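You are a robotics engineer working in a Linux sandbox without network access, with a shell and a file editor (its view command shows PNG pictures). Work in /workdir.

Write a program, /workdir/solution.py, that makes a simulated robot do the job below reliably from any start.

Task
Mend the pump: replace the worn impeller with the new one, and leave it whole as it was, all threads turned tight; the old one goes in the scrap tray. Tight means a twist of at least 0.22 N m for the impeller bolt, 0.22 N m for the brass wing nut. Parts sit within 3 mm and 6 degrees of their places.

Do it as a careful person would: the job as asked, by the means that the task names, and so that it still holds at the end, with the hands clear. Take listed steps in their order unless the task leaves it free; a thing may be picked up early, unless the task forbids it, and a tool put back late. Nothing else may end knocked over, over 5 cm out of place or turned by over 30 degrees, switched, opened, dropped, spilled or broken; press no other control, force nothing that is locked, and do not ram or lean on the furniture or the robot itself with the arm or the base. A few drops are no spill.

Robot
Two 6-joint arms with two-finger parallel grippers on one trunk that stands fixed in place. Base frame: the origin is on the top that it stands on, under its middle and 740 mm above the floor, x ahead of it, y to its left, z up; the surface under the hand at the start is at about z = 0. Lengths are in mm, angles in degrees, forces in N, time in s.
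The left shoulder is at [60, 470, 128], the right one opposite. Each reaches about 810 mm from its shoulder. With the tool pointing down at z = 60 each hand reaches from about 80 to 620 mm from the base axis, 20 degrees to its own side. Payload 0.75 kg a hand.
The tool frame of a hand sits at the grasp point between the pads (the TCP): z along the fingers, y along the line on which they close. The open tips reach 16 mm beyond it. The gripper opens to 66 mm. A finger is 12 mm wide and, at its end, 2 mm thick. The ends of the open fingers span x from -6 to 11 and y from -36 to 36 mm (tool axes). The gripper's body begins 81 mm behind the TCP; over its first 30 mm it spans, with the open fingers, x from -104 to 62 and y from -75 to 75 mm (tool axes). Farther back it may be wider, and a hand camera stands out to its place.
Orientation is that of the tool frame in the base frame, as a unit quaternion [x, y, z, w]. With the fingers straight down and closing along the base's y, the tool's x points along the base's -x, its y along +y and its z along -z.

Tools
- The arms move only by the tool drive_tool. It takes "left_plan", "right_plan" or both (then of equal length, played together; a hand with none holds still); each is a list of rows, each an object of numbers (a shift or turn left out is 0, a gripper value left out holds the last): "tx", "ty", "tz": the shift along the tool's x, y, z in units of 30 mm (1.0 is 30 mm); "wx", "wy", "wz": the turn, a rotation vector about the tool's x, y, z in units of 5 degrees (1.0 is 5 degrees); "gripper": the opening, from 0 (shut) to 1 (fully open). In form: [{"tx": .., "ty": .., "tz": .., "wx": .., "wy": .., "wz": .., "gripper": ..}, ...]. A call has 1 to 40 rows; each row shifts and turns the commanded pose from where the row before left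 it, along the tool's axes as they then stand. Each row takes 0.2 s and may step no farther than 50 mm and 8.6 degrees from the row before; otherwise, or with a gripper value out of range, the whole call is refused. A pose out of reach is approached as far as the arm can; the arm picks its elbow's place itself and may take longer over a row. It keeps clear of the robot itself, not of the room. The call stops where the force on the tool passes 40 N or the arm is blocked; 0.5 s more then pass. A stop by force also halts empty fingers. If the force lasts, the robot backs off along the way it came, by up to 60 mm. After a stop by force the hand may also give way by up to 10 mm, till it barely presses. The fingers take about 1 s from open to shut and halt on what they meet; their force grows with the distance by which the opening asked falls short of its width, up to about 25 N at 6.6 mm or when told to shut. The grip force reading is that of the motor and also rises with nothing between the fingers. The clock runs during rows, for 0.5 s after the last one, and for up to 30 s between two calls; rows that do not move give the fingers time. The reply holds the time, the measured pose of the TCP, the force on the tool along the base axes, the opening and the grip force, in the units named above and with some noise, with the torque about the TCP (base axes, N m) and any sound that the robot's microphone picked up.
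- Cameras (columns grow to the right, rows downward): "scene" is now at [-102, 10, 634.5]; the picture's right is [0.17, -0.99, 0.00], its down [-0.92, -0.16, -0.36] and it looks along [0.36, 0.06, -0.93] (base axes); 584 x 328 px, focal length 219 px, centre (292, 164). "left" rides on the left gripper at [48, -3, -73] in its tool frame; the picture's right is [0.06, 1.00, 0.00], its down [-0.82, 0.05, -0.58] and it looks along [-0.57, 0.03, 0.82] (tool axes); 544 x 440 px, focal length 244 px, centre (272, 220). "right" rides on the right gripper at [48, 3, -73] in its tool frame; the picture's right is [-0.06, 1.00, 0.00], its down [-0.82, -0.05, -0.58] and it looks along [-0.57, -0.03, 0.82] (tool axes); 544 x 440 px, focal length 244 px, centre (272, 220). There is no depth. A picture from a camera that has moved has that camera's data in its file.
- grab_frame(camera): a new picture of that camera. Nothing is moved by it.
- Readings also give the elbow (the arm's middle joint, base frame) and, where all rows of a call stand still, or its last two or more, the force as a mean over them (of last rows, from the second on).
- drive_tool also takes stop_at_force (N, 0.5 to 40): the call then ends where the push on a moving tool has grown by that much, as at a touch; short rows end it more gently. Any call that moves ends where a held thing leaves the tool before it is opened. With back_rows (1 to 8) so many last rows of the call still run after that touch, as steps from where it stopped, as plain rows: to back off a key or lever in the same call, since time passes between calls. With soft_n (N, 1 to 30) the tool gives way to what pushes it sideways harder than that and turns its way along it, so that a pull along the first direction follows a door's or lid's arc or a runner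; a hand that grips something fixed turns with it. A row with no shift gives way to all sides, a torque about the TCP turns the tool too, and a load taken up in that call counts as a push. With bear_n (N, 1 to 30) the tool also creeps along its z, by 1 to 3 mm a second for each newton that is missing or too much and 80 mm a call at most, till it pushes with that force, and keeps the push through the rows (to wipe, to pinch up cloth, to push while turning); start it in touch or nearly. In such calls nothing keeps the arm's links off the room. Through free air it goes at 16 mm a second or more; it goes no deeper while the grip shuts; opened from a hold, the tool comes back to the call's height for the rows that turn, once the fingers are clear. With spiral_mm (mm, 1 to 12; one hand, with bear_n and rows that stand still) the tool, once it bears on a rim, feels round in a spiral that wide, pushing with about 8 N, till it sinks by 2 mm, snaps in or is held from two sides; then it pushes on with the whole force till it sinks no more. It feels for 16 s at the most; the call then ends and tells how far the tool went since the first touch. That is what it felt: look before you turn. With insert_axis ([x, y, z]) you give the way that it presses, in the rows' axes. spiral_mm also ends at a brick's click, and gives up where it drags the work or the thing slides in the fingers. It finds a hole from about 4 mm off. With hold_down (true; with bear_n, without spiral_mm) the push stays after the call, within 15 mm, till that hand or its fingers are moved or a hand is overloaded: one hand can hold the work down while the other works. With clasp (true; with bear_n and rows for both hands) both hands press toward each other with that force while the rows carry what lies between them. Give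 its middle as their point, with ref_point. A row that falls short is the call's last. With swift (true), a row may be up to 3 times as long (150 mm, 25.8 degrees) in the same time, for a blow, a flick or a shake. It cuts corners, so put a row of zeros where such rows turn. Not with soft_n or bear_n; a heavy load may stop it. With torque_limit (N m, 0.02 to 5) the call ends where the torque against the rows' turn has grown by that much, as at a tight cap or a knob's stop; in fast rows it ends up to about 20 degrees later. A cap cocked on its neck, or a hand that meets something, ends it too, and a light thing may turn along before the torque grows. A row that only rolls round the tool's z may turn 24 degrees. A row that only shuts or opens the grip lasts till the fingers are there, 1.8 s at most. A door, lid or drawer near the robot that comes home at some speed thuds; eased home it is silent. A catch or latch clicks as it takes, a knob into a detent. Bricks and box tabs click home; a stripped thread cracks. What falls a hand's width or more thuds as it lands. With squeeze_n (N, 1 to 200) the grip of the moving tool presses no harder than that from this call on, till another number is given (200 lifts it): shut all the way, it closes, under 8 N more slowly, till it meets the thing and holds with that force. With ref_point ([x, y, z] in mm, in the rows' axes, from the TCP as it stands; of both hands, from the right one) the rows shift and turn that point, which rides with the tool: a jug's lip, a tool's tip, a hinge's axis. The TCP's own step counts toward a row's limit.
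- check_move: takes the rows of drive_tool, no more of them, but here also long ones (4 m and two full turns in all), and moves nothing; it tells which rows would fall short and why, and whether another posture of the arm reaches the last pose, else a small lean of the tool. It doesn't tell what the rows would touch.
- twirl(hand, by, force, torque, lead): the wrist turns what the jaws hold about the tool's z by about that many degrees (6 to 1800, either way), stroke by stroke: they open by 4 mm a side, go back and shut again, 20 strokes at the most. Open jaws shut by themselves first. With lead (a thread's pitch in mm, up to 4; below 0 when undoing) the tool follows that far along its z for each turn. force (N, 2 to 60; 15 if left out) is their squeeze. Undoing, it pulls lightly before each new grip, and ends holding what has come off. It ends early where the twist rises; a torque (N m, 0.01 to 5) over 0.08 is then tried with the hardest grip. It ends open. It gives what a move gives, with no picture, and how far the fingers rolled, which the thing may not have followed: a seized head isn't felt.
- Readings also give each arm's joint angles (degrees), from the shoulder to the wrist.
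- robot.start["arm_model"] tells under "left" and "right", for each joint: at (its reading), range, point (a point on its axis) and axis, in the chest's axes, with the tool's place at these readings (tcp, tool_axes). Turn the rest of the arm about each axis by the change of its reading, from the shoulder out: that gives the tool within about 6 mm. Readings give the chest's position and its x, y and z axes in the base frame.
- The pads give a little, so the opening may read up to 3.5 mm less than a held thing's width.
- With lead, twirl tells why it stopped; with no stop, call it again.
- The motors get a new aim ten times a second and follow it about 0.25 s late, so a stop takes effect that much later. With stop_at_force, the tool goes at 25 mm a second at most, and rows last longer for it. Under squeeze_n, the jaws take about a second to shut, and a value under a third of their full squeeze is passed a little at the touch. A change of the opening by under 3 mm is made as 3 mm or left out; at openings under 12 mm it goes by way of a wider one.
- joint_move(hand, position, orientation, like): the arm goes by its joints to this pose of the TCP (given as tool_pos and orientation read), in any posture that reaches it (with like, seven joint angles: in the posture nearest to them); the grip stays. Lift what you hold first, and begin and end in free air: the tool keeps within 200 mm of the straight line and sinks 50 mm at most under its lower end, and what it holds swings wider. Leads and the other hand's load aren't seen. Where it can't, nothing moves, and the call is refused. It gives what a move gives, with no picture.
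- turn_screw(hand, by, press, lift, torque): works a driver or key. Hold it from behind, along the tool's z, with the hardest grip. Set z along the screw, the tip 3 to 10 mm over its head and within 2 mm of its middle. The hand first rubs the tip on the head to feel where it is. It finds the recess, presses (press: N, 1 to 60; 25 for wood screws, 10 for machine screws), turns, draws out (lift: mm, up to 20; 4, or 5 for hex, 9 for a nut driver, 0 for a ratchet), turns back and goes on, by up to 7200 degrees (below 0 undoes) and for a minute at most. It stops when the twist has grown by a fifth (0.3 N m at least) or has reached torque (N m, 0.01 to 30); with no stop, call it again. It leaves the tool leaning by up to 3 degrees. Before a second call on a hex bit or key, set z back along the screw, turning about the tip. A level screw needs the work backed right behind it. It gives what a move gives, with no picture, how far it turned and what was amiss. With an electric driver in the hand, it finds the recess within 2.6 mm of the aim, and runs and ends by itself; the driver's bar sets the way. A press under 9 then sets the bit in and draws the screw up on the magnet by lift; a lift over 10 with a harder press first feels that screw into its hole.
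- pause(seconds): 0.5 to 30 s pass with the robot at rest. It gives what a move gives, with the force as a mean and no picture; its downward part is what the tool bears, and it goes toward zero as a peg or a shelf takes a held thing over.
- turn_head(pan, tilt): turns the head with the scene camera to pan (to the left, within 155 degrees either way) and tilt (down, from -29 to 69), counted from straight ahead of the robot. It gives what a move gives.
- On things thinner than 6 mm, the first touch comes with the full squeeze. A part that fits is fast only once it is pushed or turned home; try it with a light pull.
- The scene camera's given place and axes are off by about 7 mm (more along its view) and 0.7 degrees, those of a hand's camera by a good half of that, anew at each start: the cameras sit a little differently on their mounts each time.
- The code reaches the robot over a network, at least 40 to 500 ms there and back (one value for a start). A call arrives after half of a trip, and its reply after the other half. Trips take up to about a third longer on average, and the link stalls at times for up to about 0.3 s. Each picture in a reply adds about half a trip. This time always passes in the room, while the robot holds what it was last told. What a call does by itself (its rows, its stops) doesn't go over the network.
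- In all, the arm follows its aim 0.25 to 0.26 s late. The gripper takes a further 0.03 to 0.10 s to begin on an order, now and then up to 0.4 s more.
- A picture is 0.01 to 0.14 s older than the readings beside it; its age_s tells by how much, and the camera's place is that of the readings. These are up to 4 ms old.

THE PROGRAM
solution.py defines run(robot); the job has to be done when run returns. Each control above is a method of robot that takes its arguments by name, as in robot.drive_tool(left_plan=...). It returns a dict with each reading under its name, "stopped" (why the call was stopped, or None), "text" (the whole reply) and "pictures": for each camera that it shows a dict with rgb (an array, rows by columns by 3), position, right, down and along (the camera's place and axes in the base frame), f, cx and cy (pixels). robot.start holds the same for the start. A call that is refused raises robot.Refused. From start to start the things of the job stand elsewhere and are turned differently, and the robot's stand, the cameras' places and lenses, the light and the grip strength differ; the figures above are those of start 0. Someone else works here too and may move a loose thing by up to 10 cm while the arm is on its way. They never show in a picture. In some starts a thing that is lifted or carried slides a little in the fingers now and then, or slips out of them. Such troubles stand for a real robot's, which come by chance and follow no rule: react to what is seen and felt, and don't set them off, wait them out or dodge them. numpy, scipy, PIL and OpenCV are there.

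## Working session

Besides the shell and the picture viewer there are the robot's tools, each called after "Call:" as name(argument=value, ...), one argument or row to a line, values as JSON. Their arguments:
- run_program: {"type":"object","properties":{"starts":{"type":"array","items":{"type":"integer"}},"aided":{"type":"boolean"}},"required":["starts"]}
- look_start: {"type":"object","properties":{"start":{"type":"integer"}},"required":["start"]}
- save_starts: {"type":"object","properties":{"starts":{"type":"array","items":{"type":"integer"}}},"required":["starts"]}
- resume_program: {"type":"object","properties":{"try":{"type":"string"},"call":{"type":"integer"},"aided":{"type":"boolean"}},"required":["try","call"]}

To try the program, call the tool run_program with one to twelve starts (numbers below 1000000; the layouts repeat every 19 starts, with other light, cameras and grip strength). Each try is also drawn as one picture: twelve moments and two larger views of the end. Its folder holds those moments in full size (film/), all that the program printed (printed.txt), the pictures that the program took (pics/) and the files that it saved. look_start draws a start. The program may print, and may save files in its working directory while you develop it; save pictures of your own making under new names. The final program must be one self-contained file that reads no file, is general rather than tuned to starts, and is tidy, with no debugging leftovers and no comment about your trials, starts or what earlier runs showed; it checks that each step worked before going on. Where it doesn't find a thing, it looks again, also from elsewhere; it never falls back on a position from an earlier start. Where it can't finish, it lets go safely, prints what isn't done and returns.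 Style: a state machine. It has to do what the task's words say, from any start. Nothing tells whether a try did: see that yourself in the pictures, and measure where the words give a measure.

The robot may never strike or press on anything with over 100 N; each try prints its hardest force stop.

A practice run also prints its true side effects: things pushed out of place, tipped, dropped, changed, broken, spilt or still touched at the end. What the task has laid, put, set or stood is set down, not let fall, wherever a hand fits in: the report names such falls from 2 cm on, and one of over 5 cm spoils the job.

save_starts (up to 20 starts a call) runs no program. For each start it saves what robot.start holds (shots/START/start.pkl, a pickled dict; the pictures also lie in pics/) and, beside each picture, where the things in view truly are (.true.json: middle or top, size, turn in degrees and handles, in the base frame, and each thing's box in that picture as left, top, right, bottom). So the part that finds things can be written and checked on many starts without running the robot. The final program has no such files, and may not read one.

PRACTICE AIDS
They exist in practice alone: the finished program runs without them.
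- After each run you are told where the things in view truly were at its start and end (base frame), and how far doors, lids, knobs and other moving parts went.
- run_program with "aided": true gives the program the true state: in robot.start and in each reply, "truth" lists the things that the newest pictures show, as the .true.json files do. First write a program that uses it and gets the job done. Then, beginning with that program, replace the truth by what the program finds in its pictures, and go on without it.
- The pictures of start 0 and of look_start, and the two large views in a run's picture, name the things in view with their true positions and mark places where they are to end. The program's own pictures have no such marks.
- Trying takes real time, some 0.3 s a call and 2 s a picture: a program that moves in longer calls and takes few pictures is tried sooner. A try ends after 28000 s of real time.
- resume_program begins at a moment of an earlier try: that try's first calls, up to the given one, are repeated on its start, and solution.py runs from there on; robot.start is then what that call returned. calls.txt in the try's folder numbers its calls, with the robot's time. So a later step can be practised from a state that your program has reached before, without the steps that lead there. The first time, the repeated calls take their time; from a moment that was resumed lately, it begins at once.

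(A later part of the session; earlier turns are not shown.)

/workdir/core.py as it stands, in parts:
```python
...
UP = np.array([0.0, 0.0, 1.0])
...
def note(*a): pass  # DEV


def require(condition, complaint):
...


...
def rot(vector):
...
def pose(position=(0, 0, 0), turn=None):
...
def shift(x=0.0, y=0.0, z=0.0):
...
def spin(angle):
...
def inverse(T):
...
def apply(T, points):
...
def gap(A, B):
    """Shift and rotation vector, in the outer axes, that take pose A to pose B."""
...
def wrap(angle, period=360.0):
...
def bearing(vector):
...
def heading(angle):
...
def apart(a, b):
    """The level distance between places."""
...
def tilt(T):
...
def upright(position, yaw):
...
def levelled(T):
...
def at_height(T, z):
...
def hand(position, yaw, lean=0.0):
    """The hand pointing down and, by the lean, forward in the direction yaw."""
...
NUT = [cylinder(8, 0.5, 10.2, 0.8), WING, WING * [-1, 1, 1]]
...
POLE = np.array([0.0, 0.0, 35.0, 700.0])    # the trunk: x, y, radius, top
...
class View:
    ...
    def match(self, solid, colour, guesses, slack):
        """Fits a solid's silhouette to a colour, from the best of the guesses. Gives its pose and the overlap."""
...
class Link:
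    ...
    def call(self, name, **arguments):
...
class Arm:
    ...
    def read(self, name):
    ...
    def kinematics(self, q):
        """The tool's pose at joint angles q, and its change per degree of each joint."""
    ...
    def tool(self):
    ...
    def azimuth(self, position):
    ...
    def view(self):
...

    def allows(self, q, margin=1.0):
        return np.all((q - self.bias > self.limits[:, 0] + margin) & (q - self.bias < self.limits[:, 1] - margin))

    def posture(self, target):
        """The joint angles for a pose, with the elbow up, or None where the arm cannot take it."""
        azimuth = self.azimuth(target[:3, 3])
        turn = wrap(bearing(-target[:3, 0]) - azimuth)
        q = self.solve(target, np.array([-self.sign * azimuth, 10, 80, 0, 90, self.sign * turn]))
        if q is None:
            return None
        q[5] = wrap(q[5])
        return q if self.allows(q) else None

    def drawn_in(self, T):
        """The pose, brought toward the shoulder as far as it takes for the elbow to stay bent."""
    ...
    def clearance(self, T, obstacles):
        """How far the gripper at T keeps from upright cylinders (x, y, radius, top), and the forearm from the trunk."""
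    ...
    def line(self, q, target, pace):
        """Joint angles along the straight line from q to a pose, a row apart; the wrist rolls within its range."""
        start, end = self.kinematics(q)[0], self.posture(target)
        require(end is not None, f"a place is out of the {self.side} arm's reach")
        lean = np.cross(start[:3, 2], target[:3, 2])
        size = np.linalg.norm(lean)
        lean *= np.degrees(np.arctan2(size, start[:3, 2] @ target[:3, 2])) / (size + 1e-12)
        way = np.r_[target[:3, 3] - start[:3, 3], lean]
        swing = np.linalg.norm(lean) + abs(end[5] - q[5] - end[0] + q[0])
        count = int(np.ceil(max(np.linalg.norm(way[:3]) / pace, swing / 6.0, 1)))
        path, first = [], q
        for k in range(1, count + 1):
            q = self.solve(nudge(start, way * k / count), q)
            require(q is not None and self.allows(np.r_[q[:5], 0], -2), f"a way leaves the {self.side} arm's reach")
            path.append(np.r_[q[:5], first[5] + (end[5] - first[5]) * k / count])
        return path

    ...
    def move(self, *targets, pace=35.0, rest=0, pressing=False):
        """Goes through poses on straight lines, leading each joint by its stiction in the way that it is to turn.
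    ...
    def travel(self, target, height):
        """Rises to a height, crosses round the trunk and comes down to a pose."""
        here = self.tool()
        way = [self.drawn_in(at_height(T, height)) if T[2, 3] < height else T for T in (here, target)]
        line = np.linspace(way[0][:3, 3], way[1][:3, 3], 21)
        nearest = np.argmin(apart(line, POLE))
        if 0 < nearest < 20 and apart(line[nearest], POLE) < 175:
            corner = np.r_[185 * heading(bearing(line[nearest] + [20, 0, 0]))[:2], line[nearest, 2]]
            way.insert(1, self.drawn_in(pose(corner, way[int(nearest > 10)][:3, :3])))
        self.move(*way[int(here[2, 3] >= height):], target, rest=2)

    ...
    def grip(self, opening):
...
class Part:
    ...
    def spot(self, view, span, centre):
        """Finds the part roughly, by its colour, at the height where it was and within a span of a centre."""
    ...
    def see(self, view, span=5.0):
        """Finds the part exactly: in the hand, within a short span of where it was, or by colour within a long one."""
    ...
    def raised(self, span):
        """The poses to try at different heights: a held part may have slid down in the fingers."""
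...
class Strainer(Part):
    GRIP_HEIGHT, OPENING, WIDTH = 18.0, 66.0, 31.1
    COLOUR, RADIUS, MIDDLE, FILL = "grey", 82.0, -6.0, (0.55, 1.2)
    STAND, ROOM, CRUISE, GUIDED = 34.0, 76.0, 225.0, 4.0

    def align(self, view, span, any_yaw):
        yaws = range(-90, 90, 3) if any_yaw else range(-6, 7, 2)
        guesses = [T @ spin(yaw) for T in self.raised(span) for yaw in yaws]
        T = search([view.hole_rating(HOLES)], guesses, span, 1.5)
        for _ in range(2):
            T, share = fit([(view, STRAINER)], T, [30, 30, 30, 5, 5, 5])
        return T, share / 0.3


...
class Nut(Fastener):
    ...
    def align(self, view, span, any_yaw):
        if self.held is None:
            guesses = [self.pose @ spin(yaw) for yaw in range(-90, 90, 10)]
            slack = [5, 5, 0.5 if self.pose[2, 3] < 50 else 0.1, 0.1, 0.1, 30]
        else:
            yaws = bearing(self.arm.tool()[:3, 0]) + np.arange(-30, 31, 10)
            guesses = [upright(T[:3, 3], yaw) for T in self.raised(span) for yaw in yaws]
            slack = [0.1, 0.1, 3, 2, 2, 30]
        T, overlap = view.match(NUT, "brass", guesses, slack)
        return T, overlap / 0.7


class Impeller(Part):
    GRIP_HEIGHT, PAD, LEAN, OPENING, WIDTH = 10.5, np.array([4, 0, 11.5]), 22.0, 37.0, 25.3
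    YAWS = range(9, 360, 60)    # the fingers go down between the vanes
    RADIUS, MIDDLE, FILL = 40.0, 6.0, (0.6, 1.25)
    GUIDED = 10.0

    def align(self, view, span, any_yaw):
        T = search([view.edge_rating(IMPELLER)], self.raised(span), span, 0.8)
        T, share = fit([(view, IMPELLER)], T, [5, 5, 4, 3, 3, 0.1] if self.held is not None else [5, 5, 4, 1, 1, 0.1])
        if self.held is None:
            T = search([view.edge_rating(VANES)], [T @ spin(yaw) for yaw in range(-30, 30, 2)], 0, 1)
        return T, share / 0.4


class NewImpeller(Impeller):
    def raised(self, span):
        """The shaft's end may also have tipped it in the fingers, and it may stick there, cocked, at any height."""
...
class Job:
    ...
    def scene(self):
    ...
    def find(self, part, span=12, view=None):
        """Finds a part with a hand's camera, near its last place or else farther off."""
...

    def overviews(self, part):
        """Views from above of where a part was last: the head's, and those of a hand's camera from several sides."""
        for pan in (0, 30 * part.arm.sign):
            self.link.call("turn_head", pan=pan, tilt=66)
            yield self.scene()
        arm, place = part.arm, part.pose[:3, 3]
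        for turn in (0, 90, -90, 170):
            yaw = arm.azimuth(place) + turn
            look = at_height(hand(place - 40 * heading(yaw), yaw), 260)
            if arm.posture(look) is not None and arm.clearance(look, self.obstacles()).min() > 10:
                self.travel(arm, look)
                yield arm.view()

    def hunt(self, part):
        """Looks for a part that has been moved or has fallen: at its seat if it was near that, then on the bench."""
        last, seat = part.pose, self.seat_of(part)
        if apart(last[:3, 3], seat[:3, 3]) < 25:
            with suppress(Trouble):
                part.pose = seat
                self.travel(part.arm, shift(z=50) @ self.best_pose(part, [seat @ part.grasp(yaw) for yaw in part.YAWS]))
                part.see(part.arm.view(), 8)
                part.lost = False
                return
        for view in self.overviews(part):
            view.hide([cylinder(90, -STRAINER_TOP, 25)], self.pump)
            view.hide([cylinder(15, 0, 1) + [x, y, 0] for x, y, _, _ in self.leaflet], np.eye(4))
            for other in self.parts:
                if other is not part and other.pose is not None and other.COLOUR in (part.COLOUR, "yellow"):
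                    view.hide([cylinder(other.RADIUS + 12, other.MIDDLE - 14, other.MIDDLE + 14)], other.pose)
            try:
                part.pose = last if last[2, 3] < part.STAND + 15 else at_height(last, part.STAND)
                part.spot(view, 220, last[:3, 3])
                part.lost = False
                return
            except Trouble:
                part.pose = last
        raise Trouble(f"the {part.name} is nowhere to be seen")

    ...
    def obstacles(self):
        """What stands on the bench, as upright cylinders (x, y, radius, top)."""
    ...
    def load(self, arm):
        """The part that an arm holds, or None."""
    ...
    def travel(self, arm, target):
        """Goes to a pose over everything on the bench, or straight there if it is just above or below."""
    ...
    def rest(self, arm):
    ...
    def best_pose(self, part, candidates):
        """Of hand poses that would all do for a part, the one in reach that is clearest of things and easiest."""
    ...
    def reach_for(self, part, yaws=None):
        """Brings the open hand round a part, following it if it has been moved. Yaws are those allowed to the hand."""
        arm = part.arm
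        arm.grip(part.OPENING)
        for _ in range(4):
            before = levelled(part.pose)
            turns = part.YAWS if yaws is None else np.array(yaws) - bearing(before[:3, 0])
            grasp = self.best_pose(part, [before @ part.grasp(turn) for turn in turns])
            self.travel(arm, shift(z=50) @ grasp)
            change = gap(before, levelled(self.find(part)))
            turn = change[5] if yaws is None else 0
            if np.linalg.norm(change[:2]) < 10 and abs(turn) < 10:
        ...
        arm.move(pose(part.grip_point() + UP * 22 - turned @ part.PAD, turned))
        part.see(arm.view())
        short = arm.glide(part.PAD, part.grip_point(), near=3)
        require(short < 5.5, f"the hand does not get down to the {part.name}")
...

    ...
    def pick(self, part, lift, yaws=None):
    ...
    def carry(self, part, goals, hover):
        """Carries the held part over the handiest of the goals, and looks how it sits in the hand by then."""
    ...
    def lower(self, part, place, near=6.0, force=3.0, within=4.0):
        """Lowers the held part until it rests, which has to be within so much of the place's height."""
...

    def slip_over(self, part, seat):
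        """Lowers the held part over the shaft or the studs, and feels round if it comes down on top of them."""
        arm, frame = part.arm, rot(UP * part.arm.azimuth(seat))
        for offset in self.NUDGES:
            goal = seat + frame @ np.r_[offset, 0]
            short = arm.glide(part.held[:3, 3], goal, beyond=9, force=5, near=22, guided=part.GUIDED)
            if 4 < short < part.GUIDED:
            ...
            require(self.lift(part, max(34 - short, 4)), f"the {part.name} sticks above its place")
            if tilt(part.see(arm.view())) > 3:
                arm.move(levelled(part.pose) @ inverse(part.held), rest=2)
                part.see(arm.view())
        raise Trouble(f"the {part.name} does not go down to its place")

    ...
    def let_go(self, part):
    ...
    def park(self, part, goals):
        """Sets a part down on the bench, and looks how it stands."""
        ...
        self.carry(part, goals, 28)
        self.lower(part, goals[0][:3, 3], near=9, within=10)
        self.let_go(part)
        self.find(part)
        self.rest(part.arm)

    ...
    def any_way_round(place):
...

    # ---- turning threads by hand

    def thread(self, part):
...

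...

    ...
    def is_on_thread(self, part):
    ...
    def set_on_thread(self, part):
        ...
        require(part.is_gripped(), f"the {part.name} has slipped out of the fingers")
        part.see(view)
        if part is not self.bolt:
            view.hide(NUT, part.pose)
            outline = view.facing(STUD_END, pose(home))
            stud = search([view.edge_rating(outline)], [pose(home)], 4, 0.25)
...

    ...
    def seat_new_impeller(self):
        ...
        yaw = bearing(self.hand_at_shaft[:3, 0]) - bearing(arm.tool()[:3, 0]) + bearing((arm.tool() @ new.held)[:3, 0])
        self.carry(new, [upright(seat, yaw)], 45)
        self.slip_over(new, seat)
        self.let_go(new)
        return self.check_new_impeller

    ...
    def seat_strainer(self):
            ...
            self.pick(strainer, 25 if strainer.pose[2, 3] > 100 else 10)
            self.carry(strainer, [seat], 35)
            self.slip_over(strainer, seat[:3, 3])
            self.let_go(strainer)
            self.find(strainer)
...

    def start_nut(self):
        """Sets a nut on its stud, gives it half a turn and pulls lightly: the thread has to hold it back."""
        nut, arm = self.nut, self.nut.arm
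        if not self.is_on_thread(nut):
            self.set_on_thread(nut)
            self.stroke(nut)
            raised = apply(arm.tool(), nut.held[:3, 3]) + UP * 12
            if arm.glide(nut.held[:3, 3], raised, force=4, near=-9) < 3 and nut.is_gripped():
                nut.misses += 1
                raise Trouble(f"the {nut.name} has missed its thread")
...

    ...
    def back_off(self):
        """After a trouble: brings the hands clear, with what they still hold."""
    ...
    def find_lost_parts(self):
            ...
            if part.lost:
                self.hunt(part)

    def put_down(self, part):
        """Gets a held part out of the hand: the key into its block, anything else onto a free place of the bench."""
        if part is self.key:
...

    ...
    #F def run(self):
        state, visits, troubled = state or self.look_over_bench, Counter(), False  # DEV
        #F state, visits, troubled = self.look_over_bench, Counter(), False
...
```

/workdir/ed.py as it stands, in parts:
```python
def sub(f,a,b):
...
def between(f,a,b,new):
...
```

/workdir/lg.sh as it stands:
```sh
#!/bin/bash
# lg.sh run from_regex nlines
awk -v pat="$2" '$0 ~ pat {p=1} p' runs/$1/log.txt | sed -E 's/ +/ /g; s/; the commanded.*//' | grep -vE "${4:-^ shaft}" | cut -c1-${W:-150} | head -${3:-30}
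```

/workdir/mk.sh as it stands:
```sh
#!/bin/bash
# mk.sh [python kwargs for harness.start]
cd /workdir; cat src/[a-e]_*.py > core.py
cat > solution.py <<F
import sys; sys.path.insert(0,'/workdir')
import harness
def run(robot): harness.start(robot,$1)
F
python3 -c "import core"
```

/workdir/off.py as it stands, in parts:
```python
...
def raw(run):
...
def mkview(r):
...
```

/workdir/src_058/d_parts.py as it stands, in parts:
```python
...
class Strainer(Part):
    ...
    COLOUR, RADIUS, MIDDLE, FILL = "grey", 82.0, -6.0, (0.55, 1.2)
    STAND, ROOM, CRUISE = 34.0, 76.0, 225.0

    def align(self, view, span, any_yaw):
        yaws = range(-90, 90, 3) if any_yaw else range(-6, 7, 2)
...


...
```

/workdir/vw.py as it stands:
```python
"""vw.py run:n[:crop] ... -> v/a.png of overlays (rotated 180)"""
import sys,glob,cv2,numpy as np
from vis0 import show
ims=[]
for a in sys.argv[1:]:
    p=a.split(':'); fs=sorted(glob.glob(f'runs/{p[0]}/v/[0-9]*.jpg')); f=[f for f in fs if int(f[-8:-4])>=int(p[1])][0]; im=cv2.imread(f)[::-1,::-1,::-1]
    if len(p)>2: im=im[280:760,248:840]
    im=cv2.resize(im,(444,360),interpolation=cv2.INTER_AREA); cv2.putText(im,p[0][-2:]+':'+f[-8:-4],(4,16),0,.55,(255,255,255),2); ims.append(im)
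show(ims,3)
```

View /workdir/v/a.png

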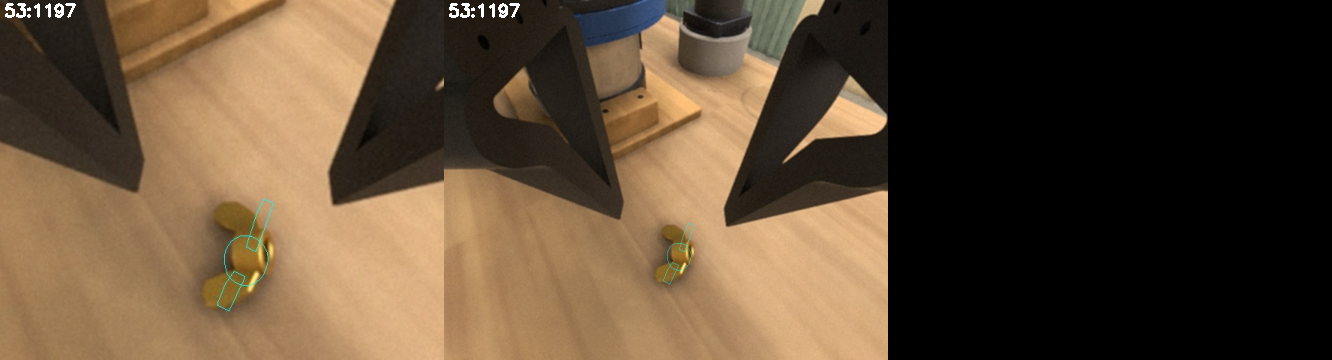

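```bash
cd /workdir && export OMP_NUM_THREADS=1 && mkdir -p src_067 && cp src/* src_067/ && cat > e20.py <<'X'
from ed import *
sub(C,'''            way.insert(1, self.drawn_in(pose(corner, way[int(nearest > 10)][:3, :3])))
''','''            end = way[int(nearest > 10)]
            swing = rot(UP * (self.azimuth(corner) - self.azimuth(end[:3, 3])))
            way.insert(1, self.drawn_in(pose(corner, swing @ end[:3, :3])))
''')
sub(C,'''    def posture(self, target):''','''    def posture(self, target, margin=1.0):''')
sub(C,'''        q[5] = wrap(q[5])
        return q if self.allows(q) else None
''','''        q[5] = wrap(q[5] - self.bias[5]) + self.bias[5]
        return q if self.allows(q, margin) else None
''')
sub(C,'''    def allows(self, q, margin=1.0):''','''    def allows(self, q, margin):''')
sub(C,'''self.kinematics(q)[0], self.posture(target)
''','''self.kinematics(q)[0], self.posture(target, -2)
''')
sub(E,'''        arm, frame = part.arm, rot(UP * part.arm.azimuth(seat))
        for offset in self.NUDGES:
            goal = seat + frame @ np.r_[offset, 0]
''','''        arm, frame = part.arm, rot(UP * part.arm.azimuth(seat[:3, 3]))
        self.carry(part, [seat], 45 if part is self.new else 35)
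        for offset in self.NUDGES:
            if np.any(np.abs(gap(part.pose, seat)[3:]) > part.ASKEW):
                arm.move(pose(part.pose[:3, 3], seat[:3, :3]) @ inverse(part.held), rest=2)
                part.see(arm.view())
            goal = seat[:3, 3] + frame @ np.r_[offset, 0]
''')
sub(E,'''            if tilt(part.see(arm.view())) > 3:
                arm.move(levelled(part.pose) @ inverse(part.held), rest=2)
                part.see(arm.view())
        raise''','''            part.see(arm.view())
        raise''')
sub(E,'''        """Lowers the held part over the shaft or the studs, and feels round if it comes down on top of them."""''',
'''        """Puts the held part over the shaft or the studs, and feels round if it comes down on top of them."""''')
sub(E,'''        self.carry(new, [upright(seat, yaw)], 45)
        self.slip_over(new, seat)
''','''        self.slip_over(new, upright(seat, yaw), 45)
''')
sub(E,'''            self.carry(strainer, [seat], 35)
            self.slip_over(strainer, seat[:3, 3])
''','''            self.slip_over(strainer, seat, 35)
''')
sub(E,'''45 if part is self.new else 35)''','''hover)''')
sub(E,'''def slip_over(self, part, seat):''','''def slip_over(self, part, seat, hover):''')
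sub(D,'''    STAND, ROOM, CRUISE, GUIDED = 34.0, 76.0, 225.0, 4.0
''','''    STAND, ROOM, CRUISE = 34.0, 76.0, 225.0
    GUIDED, ASKEW = 4.0, (3, 3, 1.3)
''')
sub(D,'''    GUIDED = 10.0
''','''    GUIDED, ASKEW = 10.0, (3, 3, 180)
''')
sub(D,'''lead it

''','''lead it
    ASKEW = (0, 0, 0)       # how far it may be turned about x, y and z to go over them

''')
# hunting
between(E,'''    def overviews(self, part):''','''    def hunt(self''','''    def overviews(self, arm, *areas):
        """Views from above of areas (centre, span): the head's, and those of a hand's camera from several sides."""
        for centre, span in areas:
            for pan in (0, 30 * arm.sign):
                self.link.call("turn_head", pan=pan, tilt=66)
                yield self.scene(), centre, span
            for turn in (0, 90, -90, 170):
                yaw = arm.azimuth(centre) + turn
                look = at_height(hand(centre - 40 * heading(yaw), yaw), 260)
                if arm.posture(look) is not None and arm.clearance(look, self.obstacles()).min() > 10:
                    self.travel(arm, look)
                    yield arm.view(), centre, span

''')
sub(E,'''        for view in self.overviews(part):
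''','''        for view, centre, span in self.overviews(part.arm, (last[:3, 3], 220), (self.pump[:3, 3], 400)):
''')
sub(E,'''part.spot(view, 220, last[:3, 3])''','''part.spot(view, span, centre)''')
# nut that shifts
sub(D,'''            guesses = [upright(T[:3, 3], yaw) for T in self.raised(span) for yaw in yaws]
''','''            places = [T[:3, 3] for T in self.raised(span)]
            places += [self.pose[:3, 3] - way * self.arm.tool()[:3, 0] for way in (5, 9)]
            guesses = [upright(place, yaw) for place in places for yaw in yaws]
''')
sub(E,'''        part.see(view)
        if part is not self.bolt:
''','''        part.see(view)
        if part is not self.bolt:
            require(apart(part.held[:3, 3], part.PAD) < 4.5, f"the {part.name} has shifted in the fingers")
''')
sub(E,'''        """Sets a nut on its stud, gives it half a turn and pulls lightly: the thread has to hold it back."""
        nut, arm = self.nut, self.nut.arm
        if not self.is_on_thread(nut):
''','''        """Sets a nut on its stud, gives it half a turn and pulls lightly: the thread has to hold it back.

        After a miss it may sit badly in the fingers, so it is set down and taken anew."""
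        nut, arm = self.nut, self.nut.arm
        if nut.held is not None:
            self.park(nut, self.any_way_round(self.parking[nut]))
        if not self.is_on_thread(nut):
''')
sub(E,'''near=9, within=10)
        self.let_go(part)
        self.find(part)
''','''near=9, within=13)
        self.let_go(part)
        part.pose = at_height(part.pose, np.clip(part.pose[2, 3], part.STAND - 1.5, part.STAND + 1.5))
        self.find(part)
''')
X
cat ed.py; python3 e20.py && ./mk.sh "" && git diff --no-index --stat src_067 src | tail -1; grep -h "see .*nut" runs/06[67]*/log.txt | head -0; python3 - <<'X'
import glob,re,numpy as np
Z={'nut':[],'strainer':[]}
for f in sorted(glob.glob('runs/06[4-7]*_start*/log.txt')):
    L=open(f).read().split('\n'); st=''
    for i,l in enumerate(L):
        if l.startswith('=='):
            if st in('park_nut','park_strainer'):
                m=re.match(r'\s*see (.*?) \[(.*?)\] (-?\d+) ([\d.]+) d \[(.*?)\] ([\d.]+)',L[i-1])
                if m: Z[st[5:]].append((float(m[2].split()[2]),float(m[5].split()[2])))
            st=l.split()[1]
for k,v in Z.items(): v=np.array(v); print(k,np.percentile(v[:,0],[0,10,50,90,100]),np.percentile(v[:,0]-v[:,1],[0,10,50,90,100]))
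X
```

```text
def sub(f,a,b):
    s=open(f).read(); assert s.count(a)==1,(f,a,s.count(a)); open(f,'w').write(s.replace(a,b))
def between(f,a,b,new):
    s=open(f).read(); i=s.index(a); j=s.index(b,i); open(f,'w').write(s[:i]+new+s[j:])
A,B,C,D,E=['src/'+n for n in ('a_geometry.py','b_view.py','c_arm.py','d_parts.py','e_job.py')]
nut [-2.08  -0.269  0.9    2.662  4.11 ] [-1.15  -0.232  1.235  3.101  4.91 ]
strainer [31.93  32.335 33.65  34.573 36.12 ] [33.29  33.79  34.45  35.467 36.1  ]bash: git: command not found
```

```bash
cd /workdir && export OMP_NUM_THREADS=1 && sed -i 's/part.STAND - 1.5, part.STAND + 1.5/part.STAND - 2, part.STAND + 5/' src/e_job.py && ./mk.sh "" && cat > t1.py <<'E'
from off import *
import core
core.note=lambda *a:None
R=raw('058_start53')
ims=[]
for n in [n for n in R if n>1186][:6]:
    v=mkview(R[n])
    if v.rgb.shape[1]>550: continue
    for d in (0,8,16):
        L=pose(turn=rot([0,90+d,0]))@spin(90); L=pose(-apply(L,[0,0,17.5]))@L; L=shift(z=-apply(L,np.vstack(NUT))[:,2].min())@L
        S=[apply(L,p) for p in NUT]
        G=[upright([227.5,200,0],y)@shift(6) for y in range(0,360,15)]
        T,o=v.match(S,'brass',G,[9,9,.5,.1,.1,30]); T2,o2=v.match(S,'brass',[T],[9,9,.5,20,20,30])
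        print(n,d,T[:3,3],round(bearing(T[:3,0])),round(o,3),'free',(inverse(T)@T2)[:3,2]*57,round(o2,3),L[:3,3])
E
python3 t1.py; cat runs/058_start53/film/*.json 2>/dev/null | head -5; ls runs/058_start53 | grep -v pkl
```

```text
1197 0 [234.1 195.6   1.6] -46 0.701 free [-13.  -12.2  54.1] 0.755 [-17.5   0.    7.9]
1197 8 [234.  195.7   2.6] -47 0.725 free [15.7 -8.5 54.2] 0.808 [-17.3   0.    9.2]
1197 16 [233.5 195.4   1.8] -47 0.757 free [ 7.6 -9.6 55.7] 0.803 [-16.8   0.   10.2]
1207 0 [233.5 195.5   1.4] -47 0.704 free [25.8 -5.5 50.5] 0.815 [-17.5   0.    7.9]
1207 8 [233.1 195.2   0.6] -48 0.73 free [13.8 -6.3 55. ] 0.811 [-17.3   0.    9.2]
1207 16 [233.2 195.5   2.4] -47 0.768 free [ 6.6 -7.6 56.1] 0.818 [-16.8   0.   10.2]
1217 0 [234.2 195.7   2.2] -47 0.706 free [23.1 -6.9 51.7] 0.821 [-17.5   0.    7.9]
1217 8 [233.8 195.4   1.9] -47 0.733 free [16.2 -5.4 54.4] 0.817 [-17.3   0.    9.2]
1217 16 [233.5 195.3   2.1] -47 0.766 free [ 9.  -4.8 56.1] 0.811 [-16.8   0.   10.2]
calls.txt
film
film.png
log.txt
pics
printed.txt
solution.py
v
```

```bash
cd /workdir && export OMP_NUM_THREADS=1 && cat > t1.py <<'E'
from off import *
import core
core.note=lambda *a:None
rng=np.random.default_rng(0)
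res=[]
for r in (220,222,224,225,228,229,232):
    f=sorted(glob.glob(f'runs/067_start{r}/cp*_start_nut.pkl'))[0]
    job=pickle.load(open(f,'rb'))[0]
    for k in range(40):
        nut=job.nuts[k%2]; arm=nut.arm
        p=job.pump[:3,3]*[1,1,0]+heading(arm.sign*90+rng.uniform(-70,70))*rng.uniform(110,260)
        if apart(p,POLE)<70 or apart(p,arm.shoulder)<130: continue
        T=upright(p,rng.uniform(0,360)); ok=[]
        for c in ([(0,-30)],[(0,0),(180,0)],[(0,-30),(180,30)]):
            try: job.best_pose(nut,[T@hand(UP*3,y,l)@pose([3,0,-12.5]) for y,l in c]); ok.append(1)
            except Trouble: ok.append(0)
        res.append(ok)
print(len(res),np.mean(res,0))
E
python3 t1.py
```

```text
269 [0.5 0.7 0.6]
```

```bash
cd /workdir && export OMP_NUM_THREADS=1 && cat > e21.py <<'X'
from ed import *
sub(D,'''class Impeller(Part):
''','''class FallenNut(Part):
    """A nut on its side, taken by its wing tips. Its frame is on the bench under them, with x away from the hub."""

    GRIP_HEIGHT, PAD, OPENING, WIDTH = 2.5, np.array([0, 0, 13]), 58.0, 37.5
    YAWS = (0, 180)
    RADIUS, MIDDLE, FILL = 22.0, 5.0, Nut.FILL
    SOLID = [apply(shift(-16.2, 0, 10.5) @ pose(turn=rot([0, 112, 0])) @ spin(90), piece) for piece in NUT]

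    def align(self, view, span, any_yaw):
        guesses = [self.pose @ shift(-x) @ spin(yaw) @ shift(7) for x in (0, 7) for yaw in range(0, 360, 15)]
        T, overlap = view.match(self.SOLID, "brass", guesses, [9, 9, 0.5, 0.1, 0.1, 30])
        return T, overlap / 0.65


class NutToTip(FallenNut):
    """The same, taken with the hand leaning back, which leaves room to tip it forward onto its base."""

    YAWS, LEAN, PAD = (0,), -30.0, np.array([-3, 0, 13])


class Impeller(Part):
''')
sub(E,'''    # ---- turning threads by hand
''','''    def stand_up(self, nut):
        """Looks closely at a nut. If it lies on its side, lays it handily at its parking place and tips it upright."""
        arm, place = nut.arm, self.parking[nut]
        fallen, to_tip = FallenNut(nut.name, arm, nut.pose), NutToTip(nut.name, arm, None)
        self.travel(arm, shift(z=50) @ self.best_pose(nut, [nut.pose @ nut.grasp(yaw) for yaw in range(0, 360, 15)]))
        view = arm.view()
        note('  lying', nut.align(view, 9, False)[1], fallen.align(view, 9, False)[1])  # DEV
        if nut.align(view, 9, False)[1] > fallen.align(view, 9, False)[1]:
            return
        nut.lost = True
        fallen.see(view)
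        ways, grasp = [upright(place, arm.azimuth(place) + turn) for turn in (-110, -70, 70, 110)], to_tip.grasp(0)
        self.park(fallen, [self.best_pose(to_tip, [T @ grasp for T in ways]) @ inverse(grasp)])
        to_tip.pose = fallen.pose
        self.pick(to_tip, 16)
        self.carry(to_tip, [shift(z=21) @ T @ pose(turn=rot([0, -85, 0])) for T in ways], 28)
        self.lower(to_tip, place + UP * 21, within=10)
        self.let_go(to_tip)
        nut.pose, nut.lost = pose(place), False
        self.rest(arm)

    # ---- turning threads by hand
''')
sub(E,'''                self.hunt(part)
''','''                self.hunt(part)
                if part in self.nuts and part.pose[2, 3] < 50:
                    self.stand_up(part)
''')
X
python3 e21.py && cat > p1.py <<'X'
import core,numpy as np
def patch(job,note):
    job.back_off(); job.find_lost_parts()
X
./mk.sh "resume='067_start232/cp1400', patch=__import__('p1').patch" && python3 - <<'X'
from core import *
S=np.vstack(FallenNut.SOLID); print(S.min(0),S.max(0)); T=pose(turn=rot([0,-85,0])); print(apply(T,S).min(0), apply(T@shift(-16.2,0,10.5),[0,0,0]))
print(apply(shift(-16.2, 0, 10.5) @ pose(turn=rot([0, 112, 0])) @ spin(90),[[19.5,0,15],[19.5,0,20]]))
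X
```

```text
[-18.4105009  -19.5         -0.37531532] [ 4.02007413 19.5        17.36702477]
[-18.34885043 -19.5        -18.01848269] [-11.87196736   0.         -15.22321881]
[[-2.29224218 19.5         4.8809011 ]
 [ 2.34367709 19.5         3.00786813]]
```

```bash
cd /workdir && export OMP_NUM_THREADS=1 && sed -i 's/shift(z=21) @ T @ pose/shift(z=18) @ T @ pose/; s/place + UP \* 21, within=10/place + UP * 18, within=10/' src/e_job.py && python3 - <<'X'
from ed import *
sub(E,"Counter(), False  # DEV","Counter(), getattr(self, 'troubled', False)  # DEV")
X
cat > p1.py <<'X'
import core,numpy as np
def patch(job,note):
    job.troubled=True
X
./mk.sh "resume='067_start232/cp1400', patch=__import__('p1').patch"
```

```text
(no output)
```

Call:
resume_program(
  try="067_start232",
  call=1400,
)

```text
start 232: the program ran to its end; ended at 2043 s after 123 calls; force stops 0; side effects: none; picture: runs/068_start232/film.png
truly, at the start (base frame, mm): new impeller middle [-2.0, -249.0, 10.0], turned 113.0 degrees; pump strainer middle [190.0, 50.0, 134.0], turned -90.0 degrees; brass wing nut middle [190.0, 112.0, 154.0], turned -90.0 degrees; brass wing nut middle [190.0, -12.0, 154.0], turned -90.0 degrees; worn impeller middle [190.0, 50.0, 108.0], turned -90.0 degrees; scrap tray top [175.0, -297.0, 4.0], turned 122.0 degrees; yellow hex key middle [259.0, -186.0, 62.0], turned 0.0 degrees; leaflet middle [445.0, 312.0, 133.0], turned -105.0 degrees; scrap tray middle [175.0, -297.0, 15.0], turned -58.0 degrees
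truly, at the end (base frame, mm): new impeller middle [190.0, 50.0, 108.0], turned 90.0 degrees; pump strainer middle [189.0, 50.0, 134.0], turned -90.0 degrees; brass wing nut middle [190.0, 112.0, 154.0], turned -142.0 degrees; brass wing nut middle [-22.0, -108.0, 8.0], turned -46.0 degrees; worn impeller middle [182.0, -294.0, 14.0], turned -166.0 degrees; scrap tray top [176.0, -296.0, 4.0], turned 122.0 degrees; yellow hex key middle [261.0, -186.0, 62.0], turned -2.0 degrees; leaflet middle [445.0, 312.0, 133.0], turned -105.0 degrees; scrap tray middle [176.0, -296.0, 15.0], turned -58.0 degrees
start_nut: the right wing nut is not where it was expected
start_nut: the right wing nut is not where it was expected
start_nut: the right wing nut is not where it was expected
start_nut: the right wing nut is not where it was expected
start_nut: the right wing nut is not where it was expected
start_nut: the right wing nut is not where it was expected
start_nut: the right wing nut is not where it was expected
Not done: tighten the right wing nut
```

```bash
cd /workdir && export OMP_NUM_THREADS=1 && ./lg.sh 068_start232 "==" 34; ls runs/068_start232/v | head -8 | tr '\n' ' '
```

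```text
== start_nut call 1400 t 1789.1
 spot right wing nut [ 269.27 -597.04 12. ] 0.01
 spot right wing nut [ 269.04 -599.09 12. ] 0.01
 spot right wing nut [ 188.94 -300.43 12. ] 0.0
 spot right wing nut [ 159.39 -285.61 12. ] 0.0
 spot right wing nut [ 221.04 -374.39 12. ] 0.0
 spot right wing nut [ 181.01 -300.38 12. ] 0.0
 spot right wing nut [ -15.85 -102.61 12. ] 0.21
 best -10.38 -141
 lying 0.95 0.66
 best -26.98 -156
 see right wing nut [ -19.06 -107. -0.85] -80 0.1 d [-3.21 -4.38 -0.85] 0.88
 spot right wing nut [ -20.45 -106.85 12. ] 0.36
 see right wing nut [ -20.11 -106.56 -0.9 ] 113 0.1 d [ 0.33 0.3 -0.9 ] 0.85
TROUBLE Trouble('the right wing nut is not where it was expected')
== start_nut call 1423 t 1833.6
 spot right wing nut [ -15.72 -102.6 12. ] 0.22
 best -10.35 -141
 lying 0.89 0.66
 best -27.17 -156
 see right wing nut [ -19.6 -107.13 -1.51] -80 0.1 d [-3.88 -4.53 -1.51] 0.89
 spot right wing nut [ -20.59 -106.89 12. ] 0.37
 see right wing nut [ -20.28 -106.51 -0.52] 113 0.1 d [ 0.31 0.38 -0.52] 0.85
TROUBLE Trouble('the right wing nut is not where it was expected')
== start_nut call 1437 t 1863.7
 spot right wing nut [ -15.71 -102.82 12. ] 0.23
 best -10.18 -141
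 lying 0.9 0.65
 best -26.86 -156
 see right wing nut [ -19.19 -106.95 -0.97] -79 0.1 d [-3.48 -4.13 -0.97] 0.88
 spot right wing nut [ -20.53 -106.71 12. ] 0.37
 see right wing nut [ -19.91 -106.47 -0.16] 113 0.1 d [ 0.62 0.24 -0.16] 0.85
TROUBLE Trouble('the right wing nut is not where it was expected')
== start_nut call 1451 t 1893.8
1420.jpg 1423.jpg 1434.jpg 1437.jpg 1448.jpg 1451.jpg 1462.jpg 1465.jpg 
```

```bash
cd /workdir && export OMP_NUM_THREADS=1 && python3 vw.py 068_start232:1420 068_start232:1420:c 068_start232:1423:c
```

```text
(no output)
```

View /workdir/v/a.png

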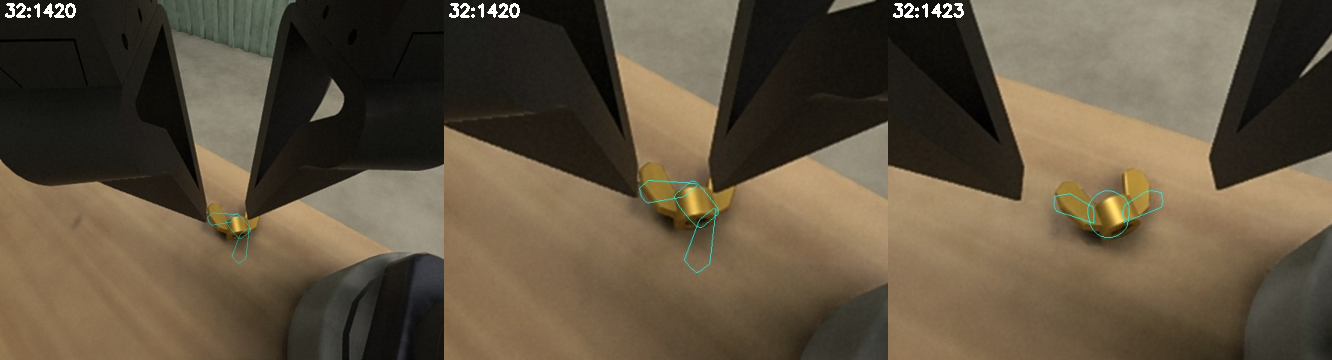

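```bash
cd /workdir && export OMP_NUM_THREADS=1 && python3 - <<'X'
from ed import *
sub(E,'''        fallen, to_tip = FallenNut(nut.name, arm, nut.pose), NutToTip(nut.name, arm, None)
        self.travel''','''        fallen, to_tip = FallenNut(nut.name, arm, nut.pose), NutToTip(nut.name, arm, None)
        arm.grip(66)
        self.travel''')
sub(E,'''        view = arm.view()
        note('  lying',''','''        view = arm.view()
        for part in (nut, fallen):
            part.spot(view, 40, part.pose[:3, 3])
        note('  lying',''')
X
./mk.sh "resume='067_start232/cp1400', patch=__import__('p1').patch"; cat > t1.py <<'E'
from off import *
import core
core.note=lambda *a:None
for run,ns,p in (('068_start232',(1423,1437),[-16,-103,0]),('058_start53',(1197,1207),[227,197,0]),('067_start232',(1286,),[84,-134,0]),('067_start225',(1076,),[26,151,0])):
  R=raw(run)
  for n in ns:
    v=mkview(R[min(k for k in R if k>=n)]); a=Nut('n',None,pose(p)); b=FallenNut('f',None,pose(p))
    for q in (a,b): q.spot(v,40,q.pose[:3,3])
    T,o=b.align(v,9,False); print(run,n,round(a.align(v,9,False)[1],2),round(o,2),T[:3,3],round(bearing(T[:3,0])),(T@shift(-7))[:3,3]-b.pose[:3,3])
E
python3 t1.py
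```

```text
068_start232 1423 0.85 1.11 [ -27.5 -110.6    0.5] -147 [1.5 1.1 0.5]
068_start232 1437 0.86 1.1 [ -27.9 -110.6    0.4] -147 [1.4 1.2 0.4]
058_start53 1197 0.78 1.18 [232.9 195.4   1. ] -47 [0.2 0.7 1. ]
058_start53 1207 0.78 1.21 [232.8 195.5   2.7] -47 [0.8 1.2 2.7]
067_start232 1286 1.37 0.83 [  94.4 -135.5   -1. ] -4 [ 1.4 -3.1 -1. ]
067_start225 1076 1.12 0.74 [ 17.6 156.   -3.3] 158 [-2.6 -0.5 -3.3]
```

Call:
resume_program(
  try="067_start232",
  call=1400,
)

```text
start 232: the program ran to its end; ended at 2046 s after 180 calls; force stops 0; side effects: none; picture: runs/069_start232/film.png
truly, at the start (base frame, mm): new impeller middle [-2.0, -249.0, 10.0], turned 113.0 degrees; pump strainer middle [190.0, 50.0, 134.0], turned -90.0 degrees; brass wing nut middle [190.0, 112.0, 154.0], turned -90.0 degrees; brass wing nut middle [190.0, -12.0, 154.0], turned -90.0 degrees; worn impeller middle [190.0, 50.0, 108.0], turned -90.0 degrees; scrap tray top [175.0, -297.0, 4.0], turned 122.0 degrees; yellow hex key middle [259.0, -186.0, 62.0], turned 0.0 degrees; leaflet middle [445.0, 312.0, 133.0], turned -105.0 degrees; scrap tray middle [175.0, -297.0, 15.0], turned -58.0 degrees
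truly, at the end (base frame, mm): new impeller middle [190.0, 50.0, 108.0], turned 90.0 degrees; pump strainer middle [189.0, 50.0, 134.0], turned -90.0 degrees; brass wing nut middle [190.0, 112.0, 154.0], turned -142.0 degrees; brass wing nut middle [84.0, -207.0, 12.0], turned -84.0 degrees; worn impeller middle [182.0, -294.0, 14.0], turned -166.0 degrees; scrap tray top [176.0, -296.0, 4.0], turned 122.0 degrees; yellow hex key middle [261.0, -186.0, 62.0], turned -2.0 degrees; leaflet middle [445.0, 312.0, 133.0], turned -105.0 degrees; scrap tray middle [176.0, -296.0, 15.0], turned -58.0 degrees
start_nut: the right wing nut stops 14 mm above its place
start_nut: the right wing nut has slipped out of the fingers
start_nut: stopped in row 6 (right hand): the held thing left the tool; the commanded pose is now the measured one
start_nut: the right wing nut is not where it was expected
start_nut: the right wing nut is not where it was expected
start_nut: the right wing nut is not where it was expected
start_nut: the right wing nut is not where it was expected
Not done: tighten the right wing nut
```

```bash
cd /workdir && export OMP_NUM_THREADS=1 && W=170 ./lg.sh 069_start232 "lying" 62 "spot"; ls runs/069_start232/v/*.jpg | xargs -n1 basename | tr '\n' ' '
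```

```text
 lying 0.67 1.12
 see right wing nut [ 120.13 -133.8 1.87] -27 0.1 d [ 6.45 -4.43 1.87] 1.12
 best -2.66 16
 best -3.85 153
 see right wing nut [ 120.6 -134.03 2.32] -29 0.1 d [ 0.47 -0.23 0.45] 1.1
 see right wing nut [ 120.84 -134.37 4.17] -30 0.1 d [ 0.24 -0.34 1.85] 1.14
 glide 12 4.85 2.2 [[-1.2, -1.3, -1.1, -0.8, -1.1], [-0.6, -0.7, 0.2, 0.1, 0.0], [4.5, 2.7, 2.4, 0.8, -0.4]]
 see right wing nut [ 121.08 -135.85 6.23] -31 0.1 d [ 0.24 -1.48 2.05] 1.21
 glide 11 7.65 8.2 [[-1.1, -0.6, 0.4, 0.4, 0.5], [0.1, -0.0, 1.3, 1.4, 0.7], [-9.7, -7.9, -5.0, -1.7, 0.7]]
 best -5.53 -163
 see right wing nut [ 85.31 -134.89 30.09] 16 0.1 d [1.45 0.36 2.18] 1.26
 glide 12 5.1 10.9 [[-0.7, -0.9, -0.9, -0.8, -0.7], [0.7, -0.3, -0.5, -0.6, -0.6], [10.6, 10.0, 8.5, 8.2, 8.2]]
 see right wing nut [ 83.01 -136.98 6.43] 15 0.0 d [-1.56 -0.19 1.43] 1.13
 best -2.35 15
 see right wing nut [ 79.33 -137.83 7.33] 16 0.0 d [-3.68 -0.85 0.9 ] 1.2
 see right wing nut [ 79.51 -137.44 7.11] 15 0.1 d [ 0.17 0.39 -0.21] 1.19
 glide 14 4.7 4.4 [[-0.1, 0.0, -0.0, -0.1, -0.9], [-0.2, -0.2, -0.2, -0.2, 0.1], [4.6, 2.8, 2.6, 1.7, 0.3]]
 see right wing nut [ 79.86 -137.94 10.02] 15 0.3 d [ 0.35 -0.5 2.91] 1.23
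 glide 11 7.25 8.3 [[-1.0, -0.4, -0.3, 0.2, -0.1], [0.3, -0.2, -0.0, -0.2, 0.1], [-9.2, -7.3, -4.9, -2.7, 0.3]]
 best -7.16 17
 SOUND heard: thud
 STOP stopped in row 6 (right hand): the held thing left the tool
TROUBLE Trouble('stopped in row 6 (right hand): the held thing left the tool
== start_nut call 1513 t 1922.8
 best -1.77 118
 lying 0.98 0.89
 best -13.12 73
 see right wing nut [ 83.55 -204.24 0.43] -90 0.1 d [2.38 2.42 0.43] 0.96
 see right wing nut [ 83.62 -204.04 0.15] -90 0.1 d [0.13 2.62 0.15] 0.96
TROUBLE Trouble('the right wing nut is not where it was expected')
== start_nut call 1526 t 1946.9
 best -1.75 118
 lying 1.02 0.87
 best -13.59 73
 see right wing nut [ 83.38 -204.36 0.47] -89 0.1 d [1.74 2.36 0.47] 0.97
 see right wing nut [ 83.43 -204.28 0.35] -89 0.1 d [-0.06 2.36 0.35] 0.97
TROUBLE Trouble('the right wing nut is not where it was expected')
== start_nut call 1539 t 1971.7
 best -1.77 118
 lying 0.98 0.88
 best -13.32 73
 see right wing nut [ 83.63 -204.33 0.24] -89 0.1 d [2.39 2.45 0.24] 0.96
 see right wing nut [ 83.62 -204.46 0.69] -90 0.1 d [0. 2.22 0.69] 0.96
TROUBLE Trouble('the right wing nut is not where it was expected')
== start_nut call 1552 t 1996.6
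 best -1.73 118
 lying 0.99 0.88
 best -13.9 73
 see right wing nut [ 83.56 -204.62 -0. ] -89 0.1 d [ 1.85 2.32 -0. ] 0.97
 see right wing nut [ 83.56 -204.71 0.12] -90 0.1 d [-0.01 2.27 0.12] 0.97
TROUBLE Trouble('the right wing nut is not where it was expected')
== start_nut call 1565 t 2021.6
end call 1580 t 2045.8
1404.jpg 1435.jpg 1438.jpg 1440.jpg 1453.jpg 1465.jpg 1480.jpg 1485.jpg 1487.jpg 1502.jpg 1523.jpg 1526.jpg 1536.jpg 1539.jpg 1549.jpg 1552.jpg 1562.jpg 1565.jpg 
```

```bash
cd /workdir && export OMP_NUM_THREADS=1 && python3 vw.py 069_start232:1440:c 069_start232:1465:c 069_start232:1487:c 069_start232:1502:c 069_start232:1523:c 069_start232:1526:c
```

```text
(no output)
```

View /workdir/v/a.png

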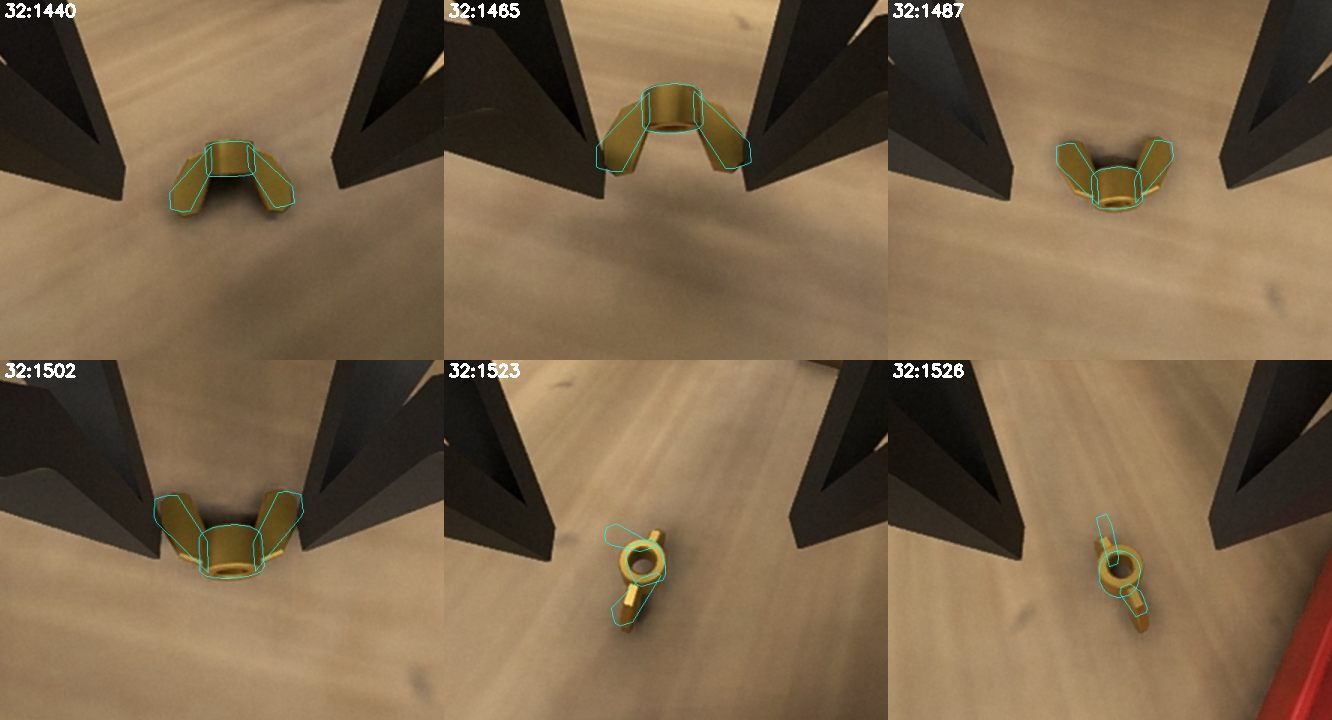

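```bash
cd /workdir && export OMP_NUM_THREADS=1 && python3 - <<'X'
from ed import *
sub(D,'''guesses, [9, 9, 0.5, 0.1, 0.1, 30])''','''guesses, [9, 9, 0.01, 0.01, 0.01, 30])''')
sub(D,'''2.5, np.array([0, 0, 13]), 58.0''','''1.5, np.array([0, 0, 13]), 58.0''')
sub(E,'''        to_tip.pose = fallen.pose
''','''        to_tip.pose = at_height(fallen.pose, 0)
''')
X
./mk.sh "resume='067_start232/cp1400', patch=__import__('p1').patch"; W=170 ./lg.sh 069_start232 "==" 22 "spot"
```

```text
== start_nut call 1400 t 1790.7
 best -0.29 87
 see right wing nut [ 86.29 -138.24 21.76] -108 4.4 d [-0.24 0.1 0.56] 1.24
 glide 5 5.1 13.0 [[-2.1, -2.3, -2.3, -1.9, -1.3], [-2.4, -2.2, -1.0, -0.9, -0.8], [21.8, 18.4, 14.2, 13.9, 13.8]]
TROUBLE Trouble('the right wing nut stops 14 mm above its place')
== start_nut call 1408 t 1803.3
 glide 16 8.55 10.0 [[-0.5, -0.3, -1.1, -1.2, 0.4], [-0.6, -0.3, 0.7, 0.7, 0.8], [-10.8, -8.2, -5.6, -2.6, 0.5]]
TROUBLE Trouble('the right wing nut has slipped out of the fingers')
== start_nut call 1424 t 1817.3
 best -1.84 118
 lying 0.67 1.12
 see right wing nut [ 120.13 -133.8 1.87] -27 0.1 d [ 6.45 -4.43 1.87] 1.12
 best -2.66 16
 best -3.85 153
 see right wing nut [ 120.6 -134.03 2.32] -29 0.1 d [ 0.47 -0.23 0.45] 1.1
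 see right wing nut [ 120.84 -134.37 4.17] -30 0.1 d [ 0.24 -0.34 1.85] 1.14
 glide 12 4.85 2.2 [[-1.2, -1.3, -1.1, -0.8, -1.1], [-0.6, -0.7, 0.2, 0.1, 0.0], [4.5, 2.7, 2.4, 0.8, -0.4]]
 see right wing nut [ 121.08 -135.85 6.23] -31 0.1 d [ 0.24 -1.48 2.05] 1.21
 glide 11 7.65 8.2 [[-1.1, -0.6, 0.4, 0.4, 0.5], [0.1, -0.0, 1.3, 1.4, 0.7], [-9.7, -7.9, -5.0, -1.7, 0.7]]
 best -5.53 -163
 see right wing nut [ 85.31 -134.89 30.09] 16 0.1 d [1.45 0.36 2.18] 1.26
 glide 12 5.1 10.9 [[-0.7, -0.9, -0.9, -0.8, -0.7], [0.7, -0.3, -0.5, -0.6, -0.6], [10.6, 10.0, 8.5, 8.2, 8.2]]
```

Call:
resume_program(
  try="067_start232",
  call=1400,
)

```text
start 232: the program ran to its end; ended at 2159 s after 281 calls; force stops 0; side effects: none; picture: runs/070_start232/film.png
truly, at the start (base frame, mm): new impeller middle [-2.0, -249.0, 10.0], turned 113.0 degrees; pump strainer middle [190.0, 50.0, 134.0], turned -90.0 degrees; brass wing nut middle [190.0, 112.0, 154.0], turned -90.0 degrees; brass wing nut middle [190.0, -12.0, 154.0], turned -90.0 degrees; worn impeller middle [190.0, 50.0, 108.0], turned -90.0 degrees; scrap tray top [175.0, -297.0, 4.0], turned 122.0 degrees; yellow hex key middle [259.0, -186.0, 62.0], turned 0.0 degrees; leaflet middle [445.0, 312.0, 133.0], turned -105.0 degrees; scrap tray middle [175.0, -297.0, 15.0], turned -58.0 degrees
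truly, at the end (base frame, mm): new impeller middle [190.0, 50.0, 108.0], turned 90.0 degrees; pump strainer middle [189.0, 50.0, 134.0], turned -90.0 degrees; brass wing nut middle [190.0, 112.0, 154.0], turned -142.0 degrees; brass wing nut middle [190.0, -12.0, 154.0], turned 123.0 degrees; worn impeller middle [182.0, -294.0, 14.0], turned -166.0 degrees; scrap tray top [176.0, -296.0, 4.0], turned 122.0 degrees; yellow hex key middle [261.0, -186.0, 62.0], turned -2.0 degrees; leaflet middle [445.0, 312.0, 133.0], turned -105.0 degrees; scrap tray middle [176.0, -296.0, 15.0], turned -58.0 degrees
start_nut: the right wing nut stops 14 mm above its place
start_nut: the right wing nut has slipped out of the fingers
The pump is mended.
```

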